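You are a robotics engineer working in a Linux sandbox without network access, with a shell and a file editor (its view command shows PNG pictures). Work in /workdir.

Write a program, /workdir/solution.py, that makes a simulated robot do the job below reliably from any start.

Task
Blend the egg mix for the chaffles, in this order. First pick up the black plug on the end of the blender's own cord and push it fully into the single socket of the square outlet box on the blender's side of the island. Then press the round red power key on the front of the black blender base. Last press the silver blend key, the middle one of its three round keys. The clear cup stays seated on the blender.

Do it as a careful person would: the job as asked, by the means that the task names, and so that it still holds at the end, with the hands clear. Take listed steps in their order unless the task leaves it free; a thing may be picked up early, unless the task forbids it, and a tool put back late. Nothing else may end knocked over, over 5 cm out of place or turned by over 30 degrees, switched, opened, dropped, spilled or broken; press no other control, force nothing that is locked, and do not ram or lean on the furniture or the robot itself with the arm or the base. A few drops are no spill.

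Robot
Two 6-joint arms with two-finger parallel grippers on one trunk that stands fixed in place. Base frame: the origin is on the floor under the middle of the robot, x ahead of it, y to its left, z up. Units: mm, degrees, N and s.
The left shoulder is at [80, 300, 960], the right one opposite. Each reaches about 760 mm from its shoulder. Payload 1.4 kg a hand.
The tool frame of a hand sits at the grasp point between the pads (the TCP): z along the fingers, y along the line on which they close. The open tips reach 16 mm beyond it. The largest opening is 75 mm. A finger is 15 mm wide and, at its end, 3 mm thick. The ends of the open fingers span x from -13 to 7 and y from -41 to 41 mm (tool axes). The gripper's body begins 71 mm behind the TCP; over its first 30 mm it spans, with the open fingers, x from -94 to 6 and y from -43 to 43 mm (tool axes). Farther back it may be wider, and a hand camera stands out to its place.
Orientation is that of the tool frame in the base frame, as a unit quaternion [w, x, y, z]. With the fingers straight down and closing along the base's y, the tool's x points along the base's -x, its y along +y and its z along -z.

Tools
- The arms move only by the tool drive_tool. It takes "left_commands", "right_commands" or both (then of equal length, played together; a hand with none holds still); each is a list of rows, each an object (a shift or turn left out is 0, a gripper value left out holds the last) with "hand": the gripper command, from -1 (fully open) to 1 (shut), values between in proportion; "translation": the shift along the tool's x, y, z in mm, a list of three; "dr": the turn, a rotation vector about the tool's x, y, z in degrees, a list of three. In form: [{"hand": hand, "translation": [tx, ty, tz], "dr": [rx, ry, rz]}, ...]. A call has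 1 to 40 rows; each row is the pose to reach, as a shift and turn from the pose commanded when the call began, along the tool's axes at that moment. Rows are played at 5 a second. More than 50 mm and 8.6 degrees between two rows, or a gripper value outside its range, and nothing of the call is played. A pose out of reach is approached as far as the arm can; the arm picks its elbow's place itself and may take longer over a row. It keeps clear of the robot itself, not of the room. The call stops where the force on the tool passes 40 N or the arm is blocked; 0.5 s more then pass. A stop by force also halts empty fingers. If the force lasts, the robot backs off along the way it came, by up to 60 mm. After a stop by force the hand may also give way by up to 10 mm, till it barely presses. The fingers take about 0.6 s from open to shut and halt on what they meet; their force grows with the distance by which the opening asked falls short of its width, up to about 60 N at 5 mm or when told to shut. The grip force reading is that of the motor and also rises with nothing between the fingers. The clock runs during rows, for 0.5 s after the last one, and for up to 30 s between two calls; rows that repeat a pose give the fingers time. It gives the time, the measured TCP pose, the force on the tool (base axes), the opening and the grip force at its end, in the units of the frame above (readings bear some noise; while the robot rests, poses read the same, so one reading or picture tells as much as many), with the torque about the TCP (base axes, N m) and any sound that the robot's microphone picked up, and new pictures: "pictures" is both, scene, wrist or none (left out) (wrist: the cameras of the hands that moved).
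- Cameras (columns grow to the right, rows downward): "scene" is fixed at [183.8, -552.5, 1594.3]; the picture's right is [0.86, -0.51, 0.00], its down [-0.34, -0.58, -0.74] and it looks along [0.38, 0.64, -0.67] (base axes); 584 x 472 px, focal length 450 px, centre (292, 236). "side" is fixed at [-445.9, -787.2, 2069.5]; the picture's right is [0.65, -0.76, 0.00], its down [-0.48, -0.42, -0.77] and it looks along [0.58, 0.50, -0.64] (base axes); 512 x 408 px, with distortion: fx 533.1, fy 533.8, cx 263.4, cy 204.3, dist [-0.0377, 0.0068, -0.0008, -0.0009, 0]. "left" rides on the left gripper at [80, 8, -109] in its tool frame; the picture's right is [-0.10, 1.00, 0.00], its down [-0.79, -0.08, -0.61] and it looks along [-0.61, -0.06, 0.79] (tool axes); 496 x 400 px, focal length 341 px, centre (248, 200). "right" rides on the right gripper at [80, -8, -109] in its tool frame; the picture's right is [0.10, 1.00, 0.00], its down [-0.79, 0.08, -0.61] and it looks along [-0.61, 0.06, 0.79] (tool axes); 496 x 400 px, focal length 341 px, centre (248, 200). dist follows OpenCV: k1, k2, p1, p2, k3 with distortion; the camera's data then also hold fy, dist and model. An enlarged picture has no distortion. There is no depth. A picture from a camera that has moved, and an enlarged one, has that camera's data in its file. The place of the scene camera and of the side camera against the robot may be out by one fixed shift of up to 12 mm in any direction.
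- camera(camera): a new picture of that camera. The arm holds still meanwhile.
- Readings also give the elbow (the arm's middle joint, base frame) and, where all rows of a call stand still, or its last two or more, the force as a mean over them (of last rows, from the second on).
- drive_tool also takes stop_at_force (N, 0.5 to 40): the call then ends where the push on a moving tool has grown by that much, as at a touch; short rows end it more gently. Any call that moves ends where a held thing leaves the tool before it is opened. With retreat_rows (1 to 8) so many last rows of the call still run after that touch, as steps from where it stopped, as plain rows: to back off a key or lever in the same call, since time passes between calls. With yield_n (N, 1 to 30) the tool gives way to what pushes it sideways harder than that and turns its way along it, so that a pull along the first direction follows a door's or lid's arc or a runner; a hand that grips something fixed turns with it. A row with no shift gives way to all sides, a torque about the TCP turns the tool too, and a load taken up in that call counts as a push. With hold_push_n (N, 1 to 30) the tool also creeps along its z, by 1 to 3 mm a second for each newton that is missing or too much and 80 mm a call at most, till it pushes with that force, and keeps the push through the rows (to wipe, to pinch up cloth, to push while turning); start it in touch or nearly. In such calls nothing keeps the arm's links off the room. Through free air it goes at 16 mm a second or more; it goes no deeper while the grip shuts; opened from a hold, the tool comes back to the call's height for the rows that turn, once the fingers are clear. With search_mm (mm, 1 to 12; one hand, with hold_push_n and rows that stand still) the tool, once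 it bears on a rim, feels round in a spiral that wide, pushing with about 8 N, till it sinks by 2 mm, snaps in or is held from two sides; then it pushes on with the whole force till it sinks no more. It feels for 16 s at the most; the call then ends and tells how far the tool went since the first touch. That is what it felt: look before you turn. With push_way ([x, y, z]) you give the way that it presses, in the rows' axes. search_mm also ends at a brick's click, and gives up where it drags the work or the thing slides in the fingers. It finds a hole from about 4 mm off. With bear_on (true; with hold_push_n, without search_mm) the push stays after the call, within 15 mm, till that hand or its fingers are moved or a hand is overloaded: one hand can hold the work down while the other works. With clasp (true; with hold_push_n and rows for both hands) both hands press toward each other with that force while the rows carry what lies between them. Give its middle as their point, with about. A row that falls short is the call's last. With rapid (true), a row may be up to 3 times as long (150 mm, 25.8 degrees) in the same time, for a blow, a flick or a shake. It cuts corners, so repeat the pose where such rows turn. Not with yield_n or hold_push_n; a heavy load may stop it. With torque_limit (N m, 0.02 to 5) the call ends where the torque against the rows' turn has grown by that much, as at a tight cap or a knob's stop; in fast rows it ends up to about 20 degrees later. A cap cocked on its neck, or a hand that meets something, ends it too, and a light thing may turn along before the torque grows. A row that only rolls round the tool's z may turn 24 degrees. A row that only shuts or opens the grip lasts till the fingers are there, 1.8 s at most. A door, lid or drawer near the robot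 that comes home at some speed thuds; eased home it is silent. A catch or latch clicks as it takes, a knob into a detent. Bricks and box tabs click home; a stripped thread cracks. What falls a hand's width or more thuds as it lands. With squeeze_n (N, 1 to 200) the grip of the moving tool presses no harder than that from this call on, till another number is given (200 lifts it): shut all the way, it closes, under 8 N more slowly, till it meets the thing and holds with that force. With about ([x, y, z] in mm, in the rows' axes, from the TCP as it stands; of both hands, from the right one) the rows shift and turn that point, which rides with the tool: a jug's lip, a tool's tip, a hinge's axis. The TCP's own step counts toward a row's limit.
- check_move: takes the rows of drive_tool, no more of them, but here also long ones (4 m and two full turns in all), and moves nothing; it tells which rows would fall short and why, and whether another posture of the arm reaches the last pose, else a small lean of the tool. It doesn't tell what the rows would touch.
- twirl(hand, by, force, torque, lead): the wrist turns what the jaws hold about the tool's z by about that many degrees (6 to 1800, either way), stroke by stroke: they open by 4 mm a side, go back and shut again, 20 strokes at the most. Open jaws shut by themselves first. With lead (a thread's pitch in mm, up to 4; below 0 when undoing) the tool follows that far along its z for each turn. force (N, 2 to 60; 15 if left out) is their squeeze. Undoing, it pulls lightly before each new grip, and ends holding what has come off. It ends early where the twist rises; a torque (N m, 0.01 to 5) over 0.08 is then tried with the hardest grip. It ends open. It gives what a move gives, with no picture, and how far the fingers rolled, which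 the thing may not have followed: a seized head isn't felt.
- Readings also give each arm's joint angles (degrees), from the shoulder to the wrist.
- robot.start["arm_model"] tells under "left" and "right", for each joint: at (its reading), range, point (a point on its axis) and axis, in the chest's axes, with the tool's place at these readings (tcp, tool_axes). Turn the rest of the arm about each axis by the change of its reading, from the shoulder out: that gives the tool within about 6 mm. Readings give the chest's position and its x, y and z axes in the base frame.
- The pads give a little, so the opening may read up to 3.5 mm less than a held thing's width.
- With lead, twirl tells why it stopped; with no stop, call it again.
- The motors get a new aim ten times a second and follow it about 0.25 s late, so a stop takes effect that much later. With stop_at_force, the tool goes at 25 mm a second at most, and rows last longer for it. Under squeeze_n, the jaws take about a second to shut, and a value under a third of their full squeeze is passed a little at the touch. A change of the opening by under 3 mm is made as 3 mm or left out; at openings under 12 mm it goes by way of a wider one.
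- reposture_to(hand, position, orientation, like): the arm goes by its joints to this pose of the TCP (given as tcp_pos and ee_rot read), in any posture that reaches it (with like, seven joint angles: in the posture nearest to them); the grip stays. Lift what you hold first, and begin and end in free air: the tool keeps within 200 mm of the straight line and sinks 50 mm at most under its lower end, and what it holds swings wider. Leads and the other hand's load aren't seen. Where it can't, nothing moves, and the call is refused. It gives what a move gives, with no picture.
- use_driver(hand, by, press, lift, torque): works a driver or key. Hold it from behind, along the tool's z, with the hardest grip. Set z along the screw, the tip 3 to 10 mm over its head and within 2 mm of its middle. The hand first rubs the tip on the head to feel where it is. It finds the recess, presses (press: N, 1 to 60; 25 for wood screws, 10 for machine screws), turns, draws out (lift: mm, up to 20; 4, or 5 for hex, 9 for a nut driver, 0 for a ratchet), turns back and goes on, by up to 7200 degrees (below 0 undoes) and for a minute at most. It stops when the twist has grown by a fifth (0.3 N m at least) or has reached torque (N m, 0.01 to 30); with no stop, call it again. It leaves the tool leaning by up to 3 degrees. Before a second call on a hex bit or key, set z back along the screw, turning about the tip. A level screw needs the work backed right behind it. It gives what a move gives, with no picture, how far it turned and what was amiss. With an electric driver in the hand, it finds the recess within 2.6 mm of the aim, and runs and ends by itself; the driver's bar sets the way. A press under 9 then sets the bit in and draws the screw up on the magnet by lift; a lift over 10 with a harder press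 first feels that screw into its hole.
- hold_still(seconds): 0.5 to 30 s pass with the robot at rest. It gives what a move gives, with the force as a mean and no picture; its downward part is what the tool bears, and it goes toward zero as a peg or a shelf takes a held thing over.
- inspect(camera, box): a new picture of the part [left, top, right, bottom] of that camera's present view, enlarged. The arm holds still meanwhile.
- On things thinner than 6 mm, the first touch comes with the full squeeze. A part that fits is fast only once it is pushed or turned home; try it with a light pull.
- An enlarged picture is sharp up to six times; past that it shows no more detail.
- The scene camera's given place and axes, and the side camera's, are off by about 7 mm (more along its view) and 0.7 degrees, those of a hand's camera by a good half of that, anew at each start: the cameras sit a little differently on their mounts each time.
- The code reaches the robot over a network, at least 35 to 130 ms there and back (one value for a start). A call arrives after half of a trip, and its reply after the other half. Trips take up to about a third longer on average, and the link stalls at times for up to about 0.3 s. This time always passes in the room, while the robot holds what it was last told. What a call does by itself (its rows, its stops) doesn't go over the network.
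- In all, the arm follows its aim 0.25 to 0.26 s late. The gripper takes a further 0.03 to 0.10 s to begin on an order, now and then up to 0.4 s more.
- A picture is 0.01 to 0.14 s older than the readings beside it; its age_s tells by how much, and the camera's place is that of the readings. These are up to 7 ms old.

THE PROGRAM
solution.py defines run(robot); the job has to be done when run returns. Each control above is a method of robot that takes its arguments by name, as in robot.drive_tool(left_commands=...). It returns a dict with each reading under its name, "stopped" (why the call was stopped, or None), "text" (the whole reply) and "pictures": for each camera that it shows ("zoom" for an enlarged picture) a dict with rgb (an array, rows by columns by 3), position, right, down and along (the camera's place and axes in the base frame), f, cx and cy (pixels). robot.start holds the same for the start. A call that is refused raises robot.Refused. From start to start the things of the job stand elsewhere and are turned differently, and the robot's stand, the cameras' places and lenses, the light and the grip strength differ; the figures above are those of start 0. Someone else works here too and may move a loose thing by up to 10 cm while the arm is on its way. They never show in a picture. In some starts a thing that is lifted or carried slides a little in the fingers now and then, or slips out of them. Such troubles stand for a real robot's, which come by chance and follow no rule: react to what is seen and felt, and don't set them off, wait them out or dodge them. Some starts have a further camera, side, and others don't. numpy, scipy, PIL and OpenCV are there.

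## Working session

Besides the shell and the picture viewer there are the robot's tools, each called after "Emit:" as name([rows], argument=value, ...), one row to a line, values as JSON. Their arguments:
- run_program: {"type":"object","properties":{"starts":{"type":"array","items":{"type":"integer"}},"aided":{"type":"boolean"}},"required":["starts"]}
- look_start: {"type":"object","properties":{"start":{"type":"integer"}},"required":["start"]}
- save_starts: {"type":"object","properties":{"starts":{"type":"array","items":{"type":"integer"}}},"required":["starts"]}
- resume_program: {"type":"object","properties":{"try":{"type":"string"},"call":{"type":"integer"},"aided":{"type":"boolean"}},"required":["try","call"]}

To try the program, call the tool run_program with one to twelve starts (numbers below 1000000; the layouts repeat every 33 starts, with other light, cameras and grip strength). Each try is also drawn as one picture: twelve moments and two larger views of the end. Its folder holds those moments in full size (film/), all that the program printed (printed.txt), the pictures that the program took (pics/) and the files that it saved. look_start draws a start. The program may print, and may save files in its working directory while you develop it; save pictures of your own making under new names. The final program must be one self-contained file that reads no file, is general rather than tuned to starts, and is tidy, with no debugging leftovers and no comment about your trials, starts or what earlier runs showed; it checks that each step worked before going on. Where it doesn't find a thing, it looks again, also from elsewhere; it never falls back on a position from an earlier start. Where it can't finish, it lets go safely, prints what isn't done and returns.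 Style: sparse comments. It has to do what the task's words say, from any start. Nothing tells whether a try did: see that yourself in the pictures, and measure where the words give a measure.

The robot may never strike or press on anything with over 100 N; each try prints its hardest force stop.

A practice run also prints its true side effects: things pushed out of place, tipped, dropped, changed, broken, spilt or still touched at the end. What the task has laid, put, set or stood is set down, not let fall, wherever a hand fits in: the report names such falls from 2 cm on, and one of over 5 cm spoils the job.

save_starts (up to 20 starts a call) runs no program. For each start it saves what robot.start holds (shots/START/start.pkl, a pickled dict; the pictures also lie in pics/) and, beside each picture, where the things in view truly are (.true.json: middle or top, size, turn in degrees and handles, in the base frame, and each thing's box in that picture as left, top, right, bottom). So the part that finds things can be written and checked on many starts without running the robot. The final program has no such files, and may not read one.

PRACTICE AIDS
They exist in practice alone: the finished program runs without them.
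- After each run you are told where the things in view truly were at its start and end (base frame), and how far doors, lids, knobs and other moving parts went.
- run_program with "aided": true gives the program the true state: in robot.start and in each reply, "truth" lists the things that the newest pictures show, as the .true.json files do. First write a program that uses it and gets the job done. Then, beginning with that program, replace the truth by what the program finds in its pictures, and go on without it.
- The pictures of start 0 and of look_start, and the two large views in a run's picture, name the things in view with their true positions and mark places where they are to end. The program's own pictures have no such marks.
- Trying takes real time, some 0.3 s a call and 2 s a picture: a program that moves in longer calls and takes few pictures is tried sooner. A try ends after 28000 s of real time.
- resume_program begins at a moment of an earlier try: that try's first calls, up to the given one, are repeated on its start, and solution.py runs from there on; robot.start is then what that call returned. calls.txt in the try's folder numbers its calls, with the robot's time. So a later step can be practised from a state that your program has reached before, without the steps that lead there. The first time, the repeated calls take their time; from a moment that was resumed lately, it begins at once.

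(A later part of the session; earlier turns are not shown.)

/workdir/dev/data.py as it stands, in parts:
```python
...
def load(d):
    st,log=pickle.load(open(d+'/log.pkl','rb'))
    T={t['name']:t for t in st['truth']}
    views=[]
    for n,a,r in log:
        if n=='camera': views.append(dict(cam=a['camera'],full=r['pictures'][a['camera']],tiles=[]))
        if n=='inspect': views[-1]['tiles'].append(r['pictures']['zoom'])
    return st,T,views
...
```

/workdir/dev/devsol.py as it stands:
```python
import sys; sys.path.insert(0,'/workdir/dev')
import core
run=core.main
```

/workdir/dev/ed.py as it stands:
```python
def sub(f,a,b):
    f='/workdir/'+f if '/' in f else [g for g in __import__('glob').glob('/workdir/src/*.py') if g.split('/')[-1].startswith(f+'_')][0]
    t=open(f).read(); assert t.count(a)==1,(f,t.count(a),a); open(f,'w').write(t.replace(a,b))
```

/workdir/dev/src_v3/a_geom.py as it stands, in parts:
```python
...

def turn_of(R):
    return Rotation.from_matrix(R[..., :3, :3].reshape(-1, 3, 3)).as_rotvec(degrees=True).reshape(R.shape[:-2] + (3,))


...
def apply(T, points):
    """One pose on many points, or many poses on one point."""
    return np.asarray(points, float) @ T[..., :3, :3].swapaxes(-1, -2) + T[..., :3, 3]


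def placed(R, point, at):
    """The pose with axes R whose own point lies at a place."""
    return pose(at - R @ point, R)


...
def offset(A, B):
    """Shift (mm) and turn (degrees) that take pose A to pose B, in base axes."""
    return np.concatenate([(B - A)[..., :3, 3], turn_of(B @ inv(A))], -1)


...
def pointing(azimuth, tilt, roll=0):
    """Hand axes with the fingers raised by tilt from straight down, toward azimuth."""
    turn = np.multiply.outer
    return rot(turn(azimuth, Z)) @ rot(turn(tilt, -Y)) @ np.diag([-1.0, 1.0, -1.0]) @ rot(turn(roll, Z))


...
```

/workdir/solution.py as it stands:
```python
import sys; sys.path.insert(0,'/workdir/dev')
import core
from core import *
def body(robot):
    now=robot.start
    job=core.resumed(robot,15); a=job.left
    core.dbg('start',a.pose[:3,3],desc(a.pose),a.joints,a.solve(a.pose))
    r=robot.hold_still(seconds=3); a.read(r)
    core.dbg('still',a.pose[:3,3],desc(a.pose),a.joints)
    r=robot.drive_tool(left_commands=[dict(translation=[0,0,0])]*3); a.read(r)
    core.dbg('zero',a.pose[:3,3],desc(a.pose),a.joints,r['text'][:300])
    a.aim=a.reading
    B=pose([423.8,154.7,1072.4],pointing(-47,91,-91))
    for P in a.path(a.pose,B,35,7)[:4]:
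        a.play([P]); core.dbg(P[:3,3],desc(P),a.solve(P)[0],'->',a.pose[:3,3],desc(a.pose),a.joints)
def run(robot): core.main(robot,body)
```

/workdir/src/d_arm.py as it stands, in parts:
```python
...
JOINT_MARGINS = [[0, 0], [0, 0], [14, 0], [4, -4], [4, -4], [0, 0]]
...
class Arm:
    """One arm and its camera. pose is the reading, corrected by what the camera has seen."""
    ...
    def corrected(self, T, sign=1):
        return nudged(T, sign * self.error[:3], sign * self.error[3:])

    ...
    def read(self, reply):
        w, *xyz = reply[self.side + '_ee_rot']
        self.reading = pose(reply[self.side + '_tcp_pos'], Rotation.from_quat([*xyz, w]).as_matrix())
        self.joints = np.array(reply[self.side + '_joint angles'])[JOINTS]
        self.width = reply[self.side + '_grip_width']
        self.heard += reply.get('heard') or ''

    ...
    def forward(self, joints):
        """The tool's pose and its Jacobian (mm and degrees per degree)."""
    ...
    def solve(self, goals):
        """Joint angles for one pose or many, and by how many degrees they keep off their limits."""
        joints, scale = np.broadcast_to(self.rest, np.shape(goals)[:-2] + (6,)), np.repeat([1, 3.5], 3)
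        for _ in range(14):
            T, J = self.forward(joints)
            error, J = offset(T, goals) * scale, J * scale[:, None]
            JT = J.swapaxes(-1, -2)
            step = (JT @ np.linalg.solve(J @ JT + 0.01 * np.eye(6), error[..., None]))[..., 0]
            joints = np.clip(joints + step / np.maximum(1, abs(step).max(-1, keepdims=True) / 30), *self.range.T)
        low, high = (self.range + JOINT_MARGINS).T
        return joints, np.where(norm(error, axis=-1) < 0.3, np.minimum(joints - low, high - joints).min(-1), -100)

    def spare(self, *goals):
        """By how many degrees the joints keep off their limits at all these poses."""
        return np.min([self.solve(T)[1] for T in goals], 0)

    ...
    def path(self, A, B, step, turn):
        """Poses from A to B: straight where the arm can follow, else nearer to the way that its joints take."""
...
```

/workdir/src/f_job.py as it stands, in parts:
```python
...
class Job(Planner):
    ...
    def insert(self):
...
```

```bash
cd /workdir; cp dev/devsol.py solution.py; cut -c1-330 runs/032_start81/dbg.txt
```

```text
calib left 0.95 [-0.7 -0.7 -1.1  0.1  0.1 -0. ]
calib right 0.97 [ 3.5  1.5 -1.  -0.1  0.1  0. ]
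start [ 515.2  210.  1110.7] [ -74.   69. -148.] [-10.4  33.7  64.   66.8  21.6  74.4] (array([-10.6, 118. ,   2. ,  88. ,  21.2,  62.5]), array(-100.))
still [ 515.3  210.1 1110.8] [ -74.   69. -148.] [-10.4  33.8  63.9  66.9  21.6  74.4]
zero [ 515.4  210.2 1110.8] [ -74.   69. -148.] [-10.4  33.8  63.9  66.9  21.6  74.4] clock: 110.0
left_tcp_pos: [515.4, 210.2, 1110.8]
left_ee_rot: [-0.201, -0.497, 0.656, -0.532]
left_wrist_force: [-4.5, -2.3, -1.8]
left_mean force: [-4.72, -3.1, -1.84]
left_moment: [0.07, 0.02, 0.04]
left_grip_width: 44.0
left_grip_force: 0.1
left_joint angles: [-10.4, 33.8, 0.0, 63.9, 66.9, 21.6,
[ 505.2  204.  1106.5] [ -70.   68. -141.] [-9.7 27.1 74.6 55.  23.7 75.8] -> [ 508.3  207.3 1100.8] [ -71.   69. -142.] [-10.1  28.7  73.9  55.6  22.6  75.3]
[ 495.   197.9 1102.3] [ -67.   68. -133.] [-9.  20.8 84.7 43.1 25.7 77.3] -> [ 498.1  200.8 1101. ] [ -68.   69. -134.] [-9.3 22.3 83.2 44.4 24.7 76.8]
[ 484.9  191.7 1098. ] [ -63.   69. -126.] [-8.2 15.  94.4 30.9 27.8 79.1] -> [ 486.5  193.1 1095.2] [ -64.   70. -127.] [-8.4 15.9 94.2 30.6 26.8 79.3]
[ 474.7  185.5 1093.7] [ -60.   71. -119.] [ -7.3   9.6 103.8  18.3  29.8  81.2] -> [ 475.5  186.7 1089.9] [ -60.   71. -120.] [ -7.5  10.4 104.1  17.6  28.7  81.3]
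cpu 1.69 real 298.48 heard []
```

```bash
cd /workdir/dev; python - <<'E'
import sys; sys.path.insert(0,'/workdir/dev')
from core import *
np.set_printoptions(precision=3,suppress=True)
for n,side in ((15,'left'),(3,'right')):
    s=pickle.load(open(f'/workdir/shots/{n}/start.pkl','rb'))
    class R: start=s
    a=Arm(R,side)
    for i in range(6): print(a.rest[i],a.points[i],a.axes[i])
    print(a.home[:3].T.ravel(), s['chest axes'])
E
```

```text
calib left 0.95 [-0.681 -0.674 -1.133  0.102  0.112 -0.043]
-0.02 [ 60.  299.8 919. ] [ 0.  0. -1.]
26.49 [ 80.  299.8 959.9] [-0.  1.  0.]
93.06 [ 197.7  299.8 1196.2] [-0.  1.  0.]
59.79 [ 440.5  299.9 1127.6] [-0.  1.  0.]
89.65 [ 480.8  299.9 1054. ] [1.    0.    0.012]
-0.31 [ 441.7  299.7 1018.3] [-0.012  0.006  1.   ]
[ -1.      0.005  -0.012   0.005   1.     -0.006   0.012  -0.006  -1.    399.3   299.1   886.8  ] [[1.0, 0.0, 0.0], [0.0, 1.0, 0.0], [0.0, 0.0, 1.0]]
calib right 0.95 [ 2.88  -1.61  -1.386  0.046  0.084 -0.054]
-0.26 [  60.  -299.8  919.3] [0. 0. 1.]
26.71 [  80.  -299.9  960.2] [0.005 1.    0.   ]
93.32 [ 198.7 -300.4 1196. ] [0.005 1.    0.   ]
59.63 [ 440.8 -301.5 1125.3] [0.005 1.    0.   ]
90.31 [ 480.7 -301.7 1051.6] [-1.     0.005 -0.006]
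-0.21 [ 441.4 -301.7 1016. ] [ 0.006 -0.005 -1.   ]
[  -1.       0.001   -0.006    0.001    1.      -0.005    0.006   -0.005   -1.     398.2   -302.4    884.8  ] [[1.0, 0.0, 0.0], [0.0, 1.0, 0.0], [0.0, 0.0, 1.0]]
```

```bash
cd /workdir/dev; cp -r ../src src_v4; cat > e1.py <<'E'
from ed import sub
p='/workdir/src/d_arm.py'; s=open(p).read()
a=s.index("        joints, scale = np.broadcast_to(self.rest"); b=s.index("    def spare(")
s=s[:a]+'''        (foot, shoulder, elbow, wrist, knuckle, hand), (swivel, pitch, _, _, yaw, roll) = self.points, self.axes
        centre = hand + roll * ((knuckle - hand) @ roll)      # where the last two axes cross
        upper, lower = elbow - shoulder, wrist - elbow
        moved = self.corrected(goals, -1) @ inv(self.home)
        first = angle_about(swivel, centre - foot, apply(moved, centre) - foot)
        moved = placed(about(swivel, -first), foot, foot) @ moved
        R = moved[..., :3, :3]
        pitched = angle_about(pitch, roll, R @ roll)
        span = apply(moved, centre) - about(pitch, pitched) @ (centre - wrist) - shoulder
        bend = ((span ** 2).sum(-1) - upper @ upper - lower @ lower) / (2 * norm(upper) * norm(lower))
        third = arccos(bend) - angle_about(pitch, upper, lower)
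        second = angle_about(pitch, upper + about(pitch, third) @ lower, span)
        fifth = (arccos(R @ roll @ pitch) - arccos(roll @ pitch)) * np.sign(np.cross(pitch, roll) @ yaw)
        sixth = angle_about(roll, pitch @ R, pitch)
        wanted = self.rest + np.stack([first, second, third, pitched - second - third, fifth, sixth], -1)
        joints, (low, high) = np.clip(wanted, *self.range.T), (self.range + JOINT_MARGINS).T
        reached = (joints == wanted).all(-1) & (bend < 1)
        return joints, np.where(reached, np.minimum(joints - low, high - joints).min(-1), -100)

'''+s[b:]
open(p,'w').write(s)
sub('a','''def turn_of(R):''','''def about(axis, degrees):
    return rot(np.multiply.outer(degrees, axis))


def arccos(cosine):
    return np.degrees(np.arccos(np.clip(cosine, -1, 1)))


def angle_about(axis, a, b):
    """The turn about an axis that takes direction a toward direction b."""
    return np.degrees(np.arctan2(np.cross(a, b) @ axis, (a * b).sum(-1) - (a @ axis) * (b @ axis)))


def turn_of(R):''')
sub('a','''    turn = np.multiply.outer
    return rot(turn(azimuth, Z)) @ rot(turn(tilt, -Y)) @ np.diag([-1.0, 1.0, -1.0]) @ rot(turn(roll, Z))''','''    return about(Z, azimuth) @ about(-Y, tilt) @ np.diag([-1.0, 1.0, -1.0]) @ about(Z, roll)''')
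E
python e1.py; python - <<'E'
import sys,time; sys.path.insert(0,'/workdir/dev')
from core import *
rng=np.random.default_rng(0)
for n,side in ((15,'left'),(3,'right'),(7,'left')):
    s=pickle.load(open(f'/workdir/shots/{n}/start.pkl','rb'))
    class R: start=s
    a=Arm(R,side); a.error=np.array([3,-2,5,2,-3,1.])
    q=rng.uniform([-60,-20,25,-85,12,-115],[60,70,165,85,168,115],(3000,6)); T=a.forward(q)[0]
    t=time.time(); j,sp=a.solve(T); t=time.time()-t
    e=offset(a.forward(j)[0],T); ok=(norm(e[:,:3],axis=1)<3)
    print(side,ok.mean(),np.percentile(norm(e[:,:3],axis=1),[50,90,97]),np.percentile(abs(j-q).max(1),[50,90,97]),(sp>0).mean(),t, a.solve(T[0]),q[0])
    print(T[~ok][:3,:3,3], q[~ok][:3])
E
cat t22.py | head -30
```

```text
calib left 0.95 [-0.7 -0.7 -1.1  0.1  0.1 -0. ]
left 0.9603333333333334 [  0.    0.  276.5] [  0.    0.  151.3] 0.9463333333333334 0.00402069091796875 (array([ 16.4,   4.3,  30.7,  88. , 138.9,  94.9]), array(-100.)) [ 16.4   4.3  30.7 -82.2 138.9  94.9]
[[  61.4  398.8 1607.6]
 [ 230.8  430.2 1661.2]
 [ 257.8  270.4 1613.4]] [[ 16.4   4.3  30.7 -82.2 138.9  94.9]
 [-24.   18.   29.  -63.9 116.6  33.9]
 [  8.5 -11.6  79.8 -72.5  86.3 -16.4]]
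calib right 0.95 [ 2.9 -1.6 -1.4  0.   0.1 -0.1]
right 0.965 [  0.    0.  149.4] [  0.   0. 144.] 0.955 0.0033049583435058594 (array([ -8.4,  52.6, 132.1, -78.5, 131.1, -70.5]), array(5.5)) [ -8.4  52.6 132.1 -78.5 131.1 -70.5]
[[ 154.  -325.2 1673.8]
 [ 186.7 -230.6 1645.1]
 [ 413.4 -436.6 1494.3]] [[  28.2  -15.    28.5   19.4   97.4 -103.4]
 [ -36.2   -1.6   36.3  -49.3   25.9  -87.6]
 [   2.8   22.3   48.7  -83.1  160.6   19.5]]
calib left 0.94 [ 6.2 -2.3 -5.3 -0.1  0.   0.1]
left 0.9626666666666667 [  0.    0.1 142.2] [  0.    0.  148.2] 0.9513333333333334 0.0045545101165771484 (array([ -4.1,   6.3, 135.8, -22.8, 100.8, -49.2]), array(39.2)) [ -4.1   6.3 135.8 -22.8 100.8 -49.2]
[[ 181.6  352.3 1653.4]
 [ 302.   257.7 1546.9]
 [ 389.7   82.6 1450.2]] [[ 33.3   1.7  36.5 -64.6 141.5  45.3]
 [ 53.   -0.2  47.3 -52.5 158.  -50.3]
 [ 58.1  34.   35.6 -81.9 147.7 -81.8]]
from fake import *
import time
def show(job,tag,pl,pins,gr):
    L,R=pl@gr,pl@pins
    print(f'    {tag} L',desc(L),'R',desc(R),'cord',pl[:3,2],'bend %.1f'%(pl[:3,0]@unit(job.blender[:3,0]-Z)),apply(inv(job.blender),apply(R,PAD)).round(),'sp %d %d cl %d %d'%(job.left.spare(L,backed(L,70)),job.right.spare(R,backed(R,70)),job.clearance(L,48),job.clearance(R,48)),'tw %d'%twist(job.spin),'pitch %d'%np.degrees(np.arccos(pins[2,2])),'g',girth(gr))
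def chain(job,held):
    for k in range(3):
        if job.seatable(held,job.spin): return
        P=job.giving(held)
        if not P: print('    NO PLAN'); return
        pl,pins=P[0]; job.spin=job.spun(pl,job.spin); show(job,f'give{len(P)}',pl,pins,inv(held))
        _,pl,gr=job.taking(*job.meeting_poses(),pins,job.spin); job.spin=job.spun(pl,job.spin); held=inv(gr); show(job,'take ',pl,pins,gr)
    print('    ENDLESS')
if __name__=='__main__':
  job=fakejob(0)
  q=lambda t:Rotation.from_rotvec(Z*t,degrees=True).as_quat()
  for sx,sy in ((560,250),(655,380),(560,380),(655,250))[:int(sys.argv[1])]:
    job.socket=pose([sx,sy,959],rot(Z*-45)); job.blender=pose([sx+115,sy-352,914],rot(Z*-41))
    for name,g,tw in (('wide-left',placed(pointing(-90,60),PAD,WAIST),20),('cord toward',placed(pointing(170,44),PAD,Z*59),130)):
        print(sx,sy,name); job.spin=q(tw); t0=time.time(); chain(job,inv(g)); print('    %.1fs'%(time.time()-t0))
```

```bash
cd /workdir; wc -l src/*.py; cat src/d_arm.py
```

```text
   93 src/a_geom.py
  122 src/b_shape.py
  285 src/c_view.py
   80 src/cc_things.py
  218 src/d_arm.py
  130 src/e_find.py
  218 src/ee_plan.py
  521 src/f_job.py
 1667 total
# -------------------------------------------------------------------- arms

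JOINTS = [0, 1, 3, 4, 5, 6]
STIFFNESS = np.array([80, 80, 80, 10, 10, 10.0])     # N m per radian
JOINT_MARGINS = [[0, 0], [0, 0], [14, 0], [4, -4], [4, -4], [0, 0]]
OPEN, SHUT = -1.0, 1.0


class Failed(Exception):
    """The job cannot go on."""


class Missed(Failed):
    """The plug is not where or as it should be; another go may help."""


def between(A, B, step, turn):
    d = offset(A, B)
    count = max(1, int(np.ceil(max(norm(d[:3]) / step, norm(d[3:]) / turn))))
    return [nudged(A, d[:3] * i / count, d[3:] * i / count) for i in range(1, count + 1)]


def opening(width):
    return 1 - width / 37.5


class Arm:
    """One arm and its camera. pose is the reading, corrected by what the camera has seen."""

    def __init__(self, robot, side):
        self.robot, self.side = robot, side
        model, chest = robot.start['arm_model'][side], np.array(robot.start['chest position'])
        self.rest, self.range, self.points, self.axes = (
            np.array(model[k], float)[JOINTS] for k in ('at', 'range', 'point', 'axis'))
        self.points, self.axes = self.points + chest, unit(self.axes)
        self.home = pose(model['tcp'] + chest, Rotation.from_matrix(np.transpose(model['tool_axes'])).as_matrix())
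        self.error = np.zeros(6)    # the shift and turn from the reading to the true pose
        self.held = None            # the plug's pose in this hand
        self.heard = ''
        self.read(robot.start)
        self.aim = self.reading
        picture = robot.start['pictures'][side]
        self.size = np.array(picture['rgb'].shape[1::-1])
        self.f = picture['f']
        self.mount = self.given_mount = inv(self.reading) @ frame_of(picture)
        self.calibrated = self.calibrate(View(picture))

    def corrected(self, T, sign=1):
        return nudged(T, sign * self.error[:3], sign * self.error[3:])

    @property
    def pose(self):
        return self.corrected(self.reading)

    @pose.setter
    def pose(self, T):
        self.error = offset(self.reading, T)

    @property
    def command(self):
        return self.corrected(self.aim)

    def read(self, reply):
        w, *xyz = reply[self.side + '_ee_rot']
        self.reading = pose(reply[self.side + '_tcp_pos'], Rotation.from_quat([*xyz, w]).as_matrix())
        self.joints = np.array(reply[self.side + '_joint angles'])[JOINTS]
        self.width = reply[self.side + '_grip_width']
        self.heard += reply.get('heard') or ''

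    def calibrate(self, view):
        """Find how the camera sits on its mount from the fingers that it shows."""
        fingers, view.hiders = finger_shape(self.width), []
        score, hand = locate(view, fingers, around(view, self.pose, (-12, -6, 0, 6, 12)), 12, (4, 0.1), 3)
        if score > 0.7:
            self.mount = inv(hand) @ view.frame
        dbg('calib', self.side, score, offset(self.pose, hand))  #DBG
        return score > 0.7

    def correct(self, seen, true, sigma):
        """Correct the reading so that a thing seen at one pose comes to lie at its true one."""
        J = np.eye(6)
        J[:3, 3:] = np.radians(np.cross(np.eye(3), seen[:3, 3] - self.pose[:3, 3])).T
        usual = np.array([3, 3, 6, 3, 3, 3.0])
        A = np.vstack([J / np.array(sigma)[:, None], np.diag(1 / usual)])
        d = np.linalg.lstsq(A, np.r_[offset(seen, true) / sigma, np.zeros(6)], rcond=None)[0]
        change = nudged(self.pose, d[:3], d[3:]) @ inv(self.pose)
        self.pose = change @ self.pose
        return change

    def forward(self, joints):
        """The tool's pose and its Jacobian (mm and degrees per degree)."""
        turns = rot((joints - self.rest)[..., None] * self.axes)
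        steps = pose(self.points - (turns @ self.points[..., None])[..., 0], turns)
        links = np.stack(list(itertools.accumulate(np.moveaxis(steps, -3, 0), np.matmul)), -3)
        T = self.corrected(links[..., -1, :, :] @ self.home)
        points, axes = ((links[..., :3, :3] @ v[..., None])[..., 0] for v in (self.points, self.axes))
        levers = T[..., None, :3, 3] - points - links[..., :3, 3]
        return T, np.concatenate([np.radians(np.cross(axes, levers)), axes], -1).swapaxes(-1, -2)

    def solve(self, goals):
        """Joint angles for one pose or many, and by how many degrees they keep off their limits."""
        (foot, shoulder, elbow, wrist, knuckle, hand), (swivel, pitch, _, _, yaw, roll) = self.points, self.axes
        centre = hand + roll * ((knuckle - hand) @ roll)      # where the last two axes cross
        upper, lower = elbow - shoulder, wrist - elbow
        moved = self.corrected(goals, -1) @ inv(self.home)
        first = angle_about(swivel, centre - foot, apply(moved, centre) - foot)
        moved = placed(about(swivel, -first), foot, foot) @ moved
        R = moved[..., :3, :3]
        pitched = angle_about(pitch, roll, R @ roll)
        span = apply(moved, centre) - about(pitch, pitched) @ (centre - wrist) - shoulder
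        bend = ((span ** 2).sum(-1) - upper @ upper - lower @ lower) / (2 * norm(upper) * norm(lower))
        third = arccos(bend) - angle_about(pitch, upper, lower)
        second = angle_about(pitch, upper + about(pitch, third) @ lower, span)
        fifth = (arccos(R @ roll @ pitch) - arccos(roll @ pitch)) * np.sign(np.cross(pitch, roll) @ yaw)
        sixth = angle_about(roll, pitch @ R, pitch)
        wanted = self.rest + np.stack([first, second, third, pitched - second - third, fifth, sixth], -1)
        joints, (low, high) = np.clip(wanted, *self.range.T), (self.range + JOINT_MARGINS).T
        reached = (joints == wanted).all(-1) & (bend < 1)
        return joints, np.where(reached, np.minimum(joints - low, high - joints).min(-1), -100)

    def spare(self, *goals):
        """By how many degrees the joints keep off their limits at all these poses."""
        return np.min([self.solve(T)[1] for T in goals], 0)

    def sight(self, grasp):
        """1 where the camera sees the plug from its side at this pose in the plug's frame, 0 where from an end."""
        return norm(unit(apply(grasp, self.mount[:3, 3]) - PLUG.middle)[..., :2], axis=-1)

    def frames(self, T, point):
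        """Whether a point is in the camera's picture with the hand at T."""
        seen = apply(inv(T @ self.mount), point)
        return (abs(seen[..., :2]) * self.f < 0.45 * self.size * seen[..., 2:]).all(-1)

    def raised(self, T, height):
        """A pose in reach over T, as near to a height as can be; the hand may turn a little for it."""
        rise, pitch, yaw = combinations(np.linspace(0, max(0, height - T[2, 3]), 9), (0, 8, 16, 24), (0, -15, 15, -30, 30))
        pitched = nudged(T, turn=np.outer(pitch, unit(np.cross(T[:3, 2], Z))))
        poses = nudged(pitched, np.outer(rise, Z), np.outer(yaw, Z))
        return poses[np.argmax(rise - 1.5 * pitch - 1.5 * abs(yaw) - 1e3 * (self.solve(poses)[1] < 4))]

    def path(self, A, B, step, turn):
        """Poses from A to B: straight where the arm can follow, else nearer to the way that its joints take."""
        line = np.array(between(A, B, step, turn))
        arc = self.forward(np.linspace(*self.solve(np.array([A, B]))[0], len(line) + 1)[1:])[0]
        ways = [line] if gap(A, B)[1] < 45 else []
        ways += [pose((line + part * (arc - line))[:, :3, 3], arc[:, :3, :3]) for part in (0, 0.3, 0.6, 1)]
        way = next((way for way in ways if self.solve(way)[1].min() > -3), ways[0])
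        return [*way[:-1], B]

    def play(self, poses, grip=None, **options):
        """Drive through commanded poses."""
        poses = [self.aim] + [self.corrected(T, -1) for T in poses]
        poses = [T for A, B in zip(poses, poses[1:]) for T in between(A, B, 48, 8.3)]
        for first in range(0, len(poses), 40):
            aims = poses[first:first + 40]
            rows = [dict(translation=T[:3, 3].tolist(), dr=turn_of(T).tolist()) for T in inv(self.aim) @ aims]
            if grip is not None:
                rows[0]['hand'] = grip
            reply = self.robot.drive_tool(**{self.side + '_commands': rows}, **options)
            self.read(reply)
            short = reply['stopped'] or gap(self.reading, aims[-1])[0] > 30
            self.aim = self.reading if short else aims[-1]
            if gap(self.reading, aims[-1])[0] > 22 and not reply['stopped']: dbg('SHORT', self.side, offset(self.reading, aims[-1]), self.joints, desc(aims[-1]), self.solve(self.corrected(np.array(aims)))[1].round(), {k: v for k, v in reply.items() if not k.startswith(('left', 'right', 'chest', 'text', 'truth', 'pict', 'clock')) and v})  #DBG
            if reply['stopped']: dbg('STOP', self.side, reply['stopped'])  #DBG
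            if short:
                break

    def move(self, *goals, step=35, turn=7, **options):
        """Go by the poses, making up for the way the hand now lags behind its command."""
        lag = offset(self.pose, self.command)
        poses = [T for A, B in zip((self.pose, *goals), goals) for T in self.path(A, B, step, turn)]
        self.play([nudged(T, lag[:3], lag[3:]) for T in poses + poses[-1:]], **options)

    def settle(self, goal, within=2.0, **options):
        for _ in range(3):
            self.move(goal, **options)
            if gap(self.pose, goal)[0] < within:
                break

    def grip(self, command):
        self.play([self.command] * 3, command)

    def pushing(self, T, force, at):
        """The pose to command so that the soft arm stands at T while the point `at` pushes with force."""
        joints = self.solve(T)[0]
        here, J = self.forward(joints)
        torque = (np.degrees(J[:3]).T @ force + J[3:].T @ np.cross(at - T[:3, 3], force)) / 1000
        return self.forward(joints + np.degrees(torque / STIFFNESS))[0] @ inv(here) @ T

    def hiders(self, margin=1.0):
        return [(finger_shape(self.width, margin), self.pose), (PALM, self.pose)]

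    def view(self, picture):
        self.reading = frame_of(picture) @ inv(self.given_mount)
        return View(picture, self.pose @ self.mount, self.hiders())

    def look(self, box=None):
        if box is None:
            return self.view(self.robot.camera(camera=self.side)['pictures'][self.side])
        return self.view(self.robot.inspect(camera=self.side, box=[int(round(n)) for n in box])['pictures']['zoom'])

    def zoom(self, at, size):
        """An enlarged picture about a place, size mm high."""
        x, y, z = apply(inv(self.pose @ self.mount), at)
        z = max(z, 30)
        half = np.clip(size * self.f / z / self.size[1], 1 / 6, 1) * self.size / 2
        middle = np.clip(np.array([x, y]) * self.f / z + self.size / 2, half, self.size - half)
        return self.look(np.r_[middle - half, middle + half])

    def lookouts(self, at, azimuth, dip, distance):
        """Poses in reach that show a place clear of the fingers, the nearest to the wish first."""
        changes = itertools.product((0, -10, 10, -20, 20), (0, -5, -10, -15), (0, 30, 60, 100, 150))
        for turn, flatter, farther in sorted(changes, key=lambda c: abs(c[0]) / 7 - c[1] / 5 + c[2] / 40):
            eye = at - rot(Z * (azimuth + turn)) @ rot(Y * (dip + flatter)) @ X * (distance + farther)
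            R = pointing(azimuth + turn, 66 - dip - flatter)
            T = pose(eye - R @ self.mount[:3, 3], R)
            if self.solve(T)[1] > 3:
                yield T
```

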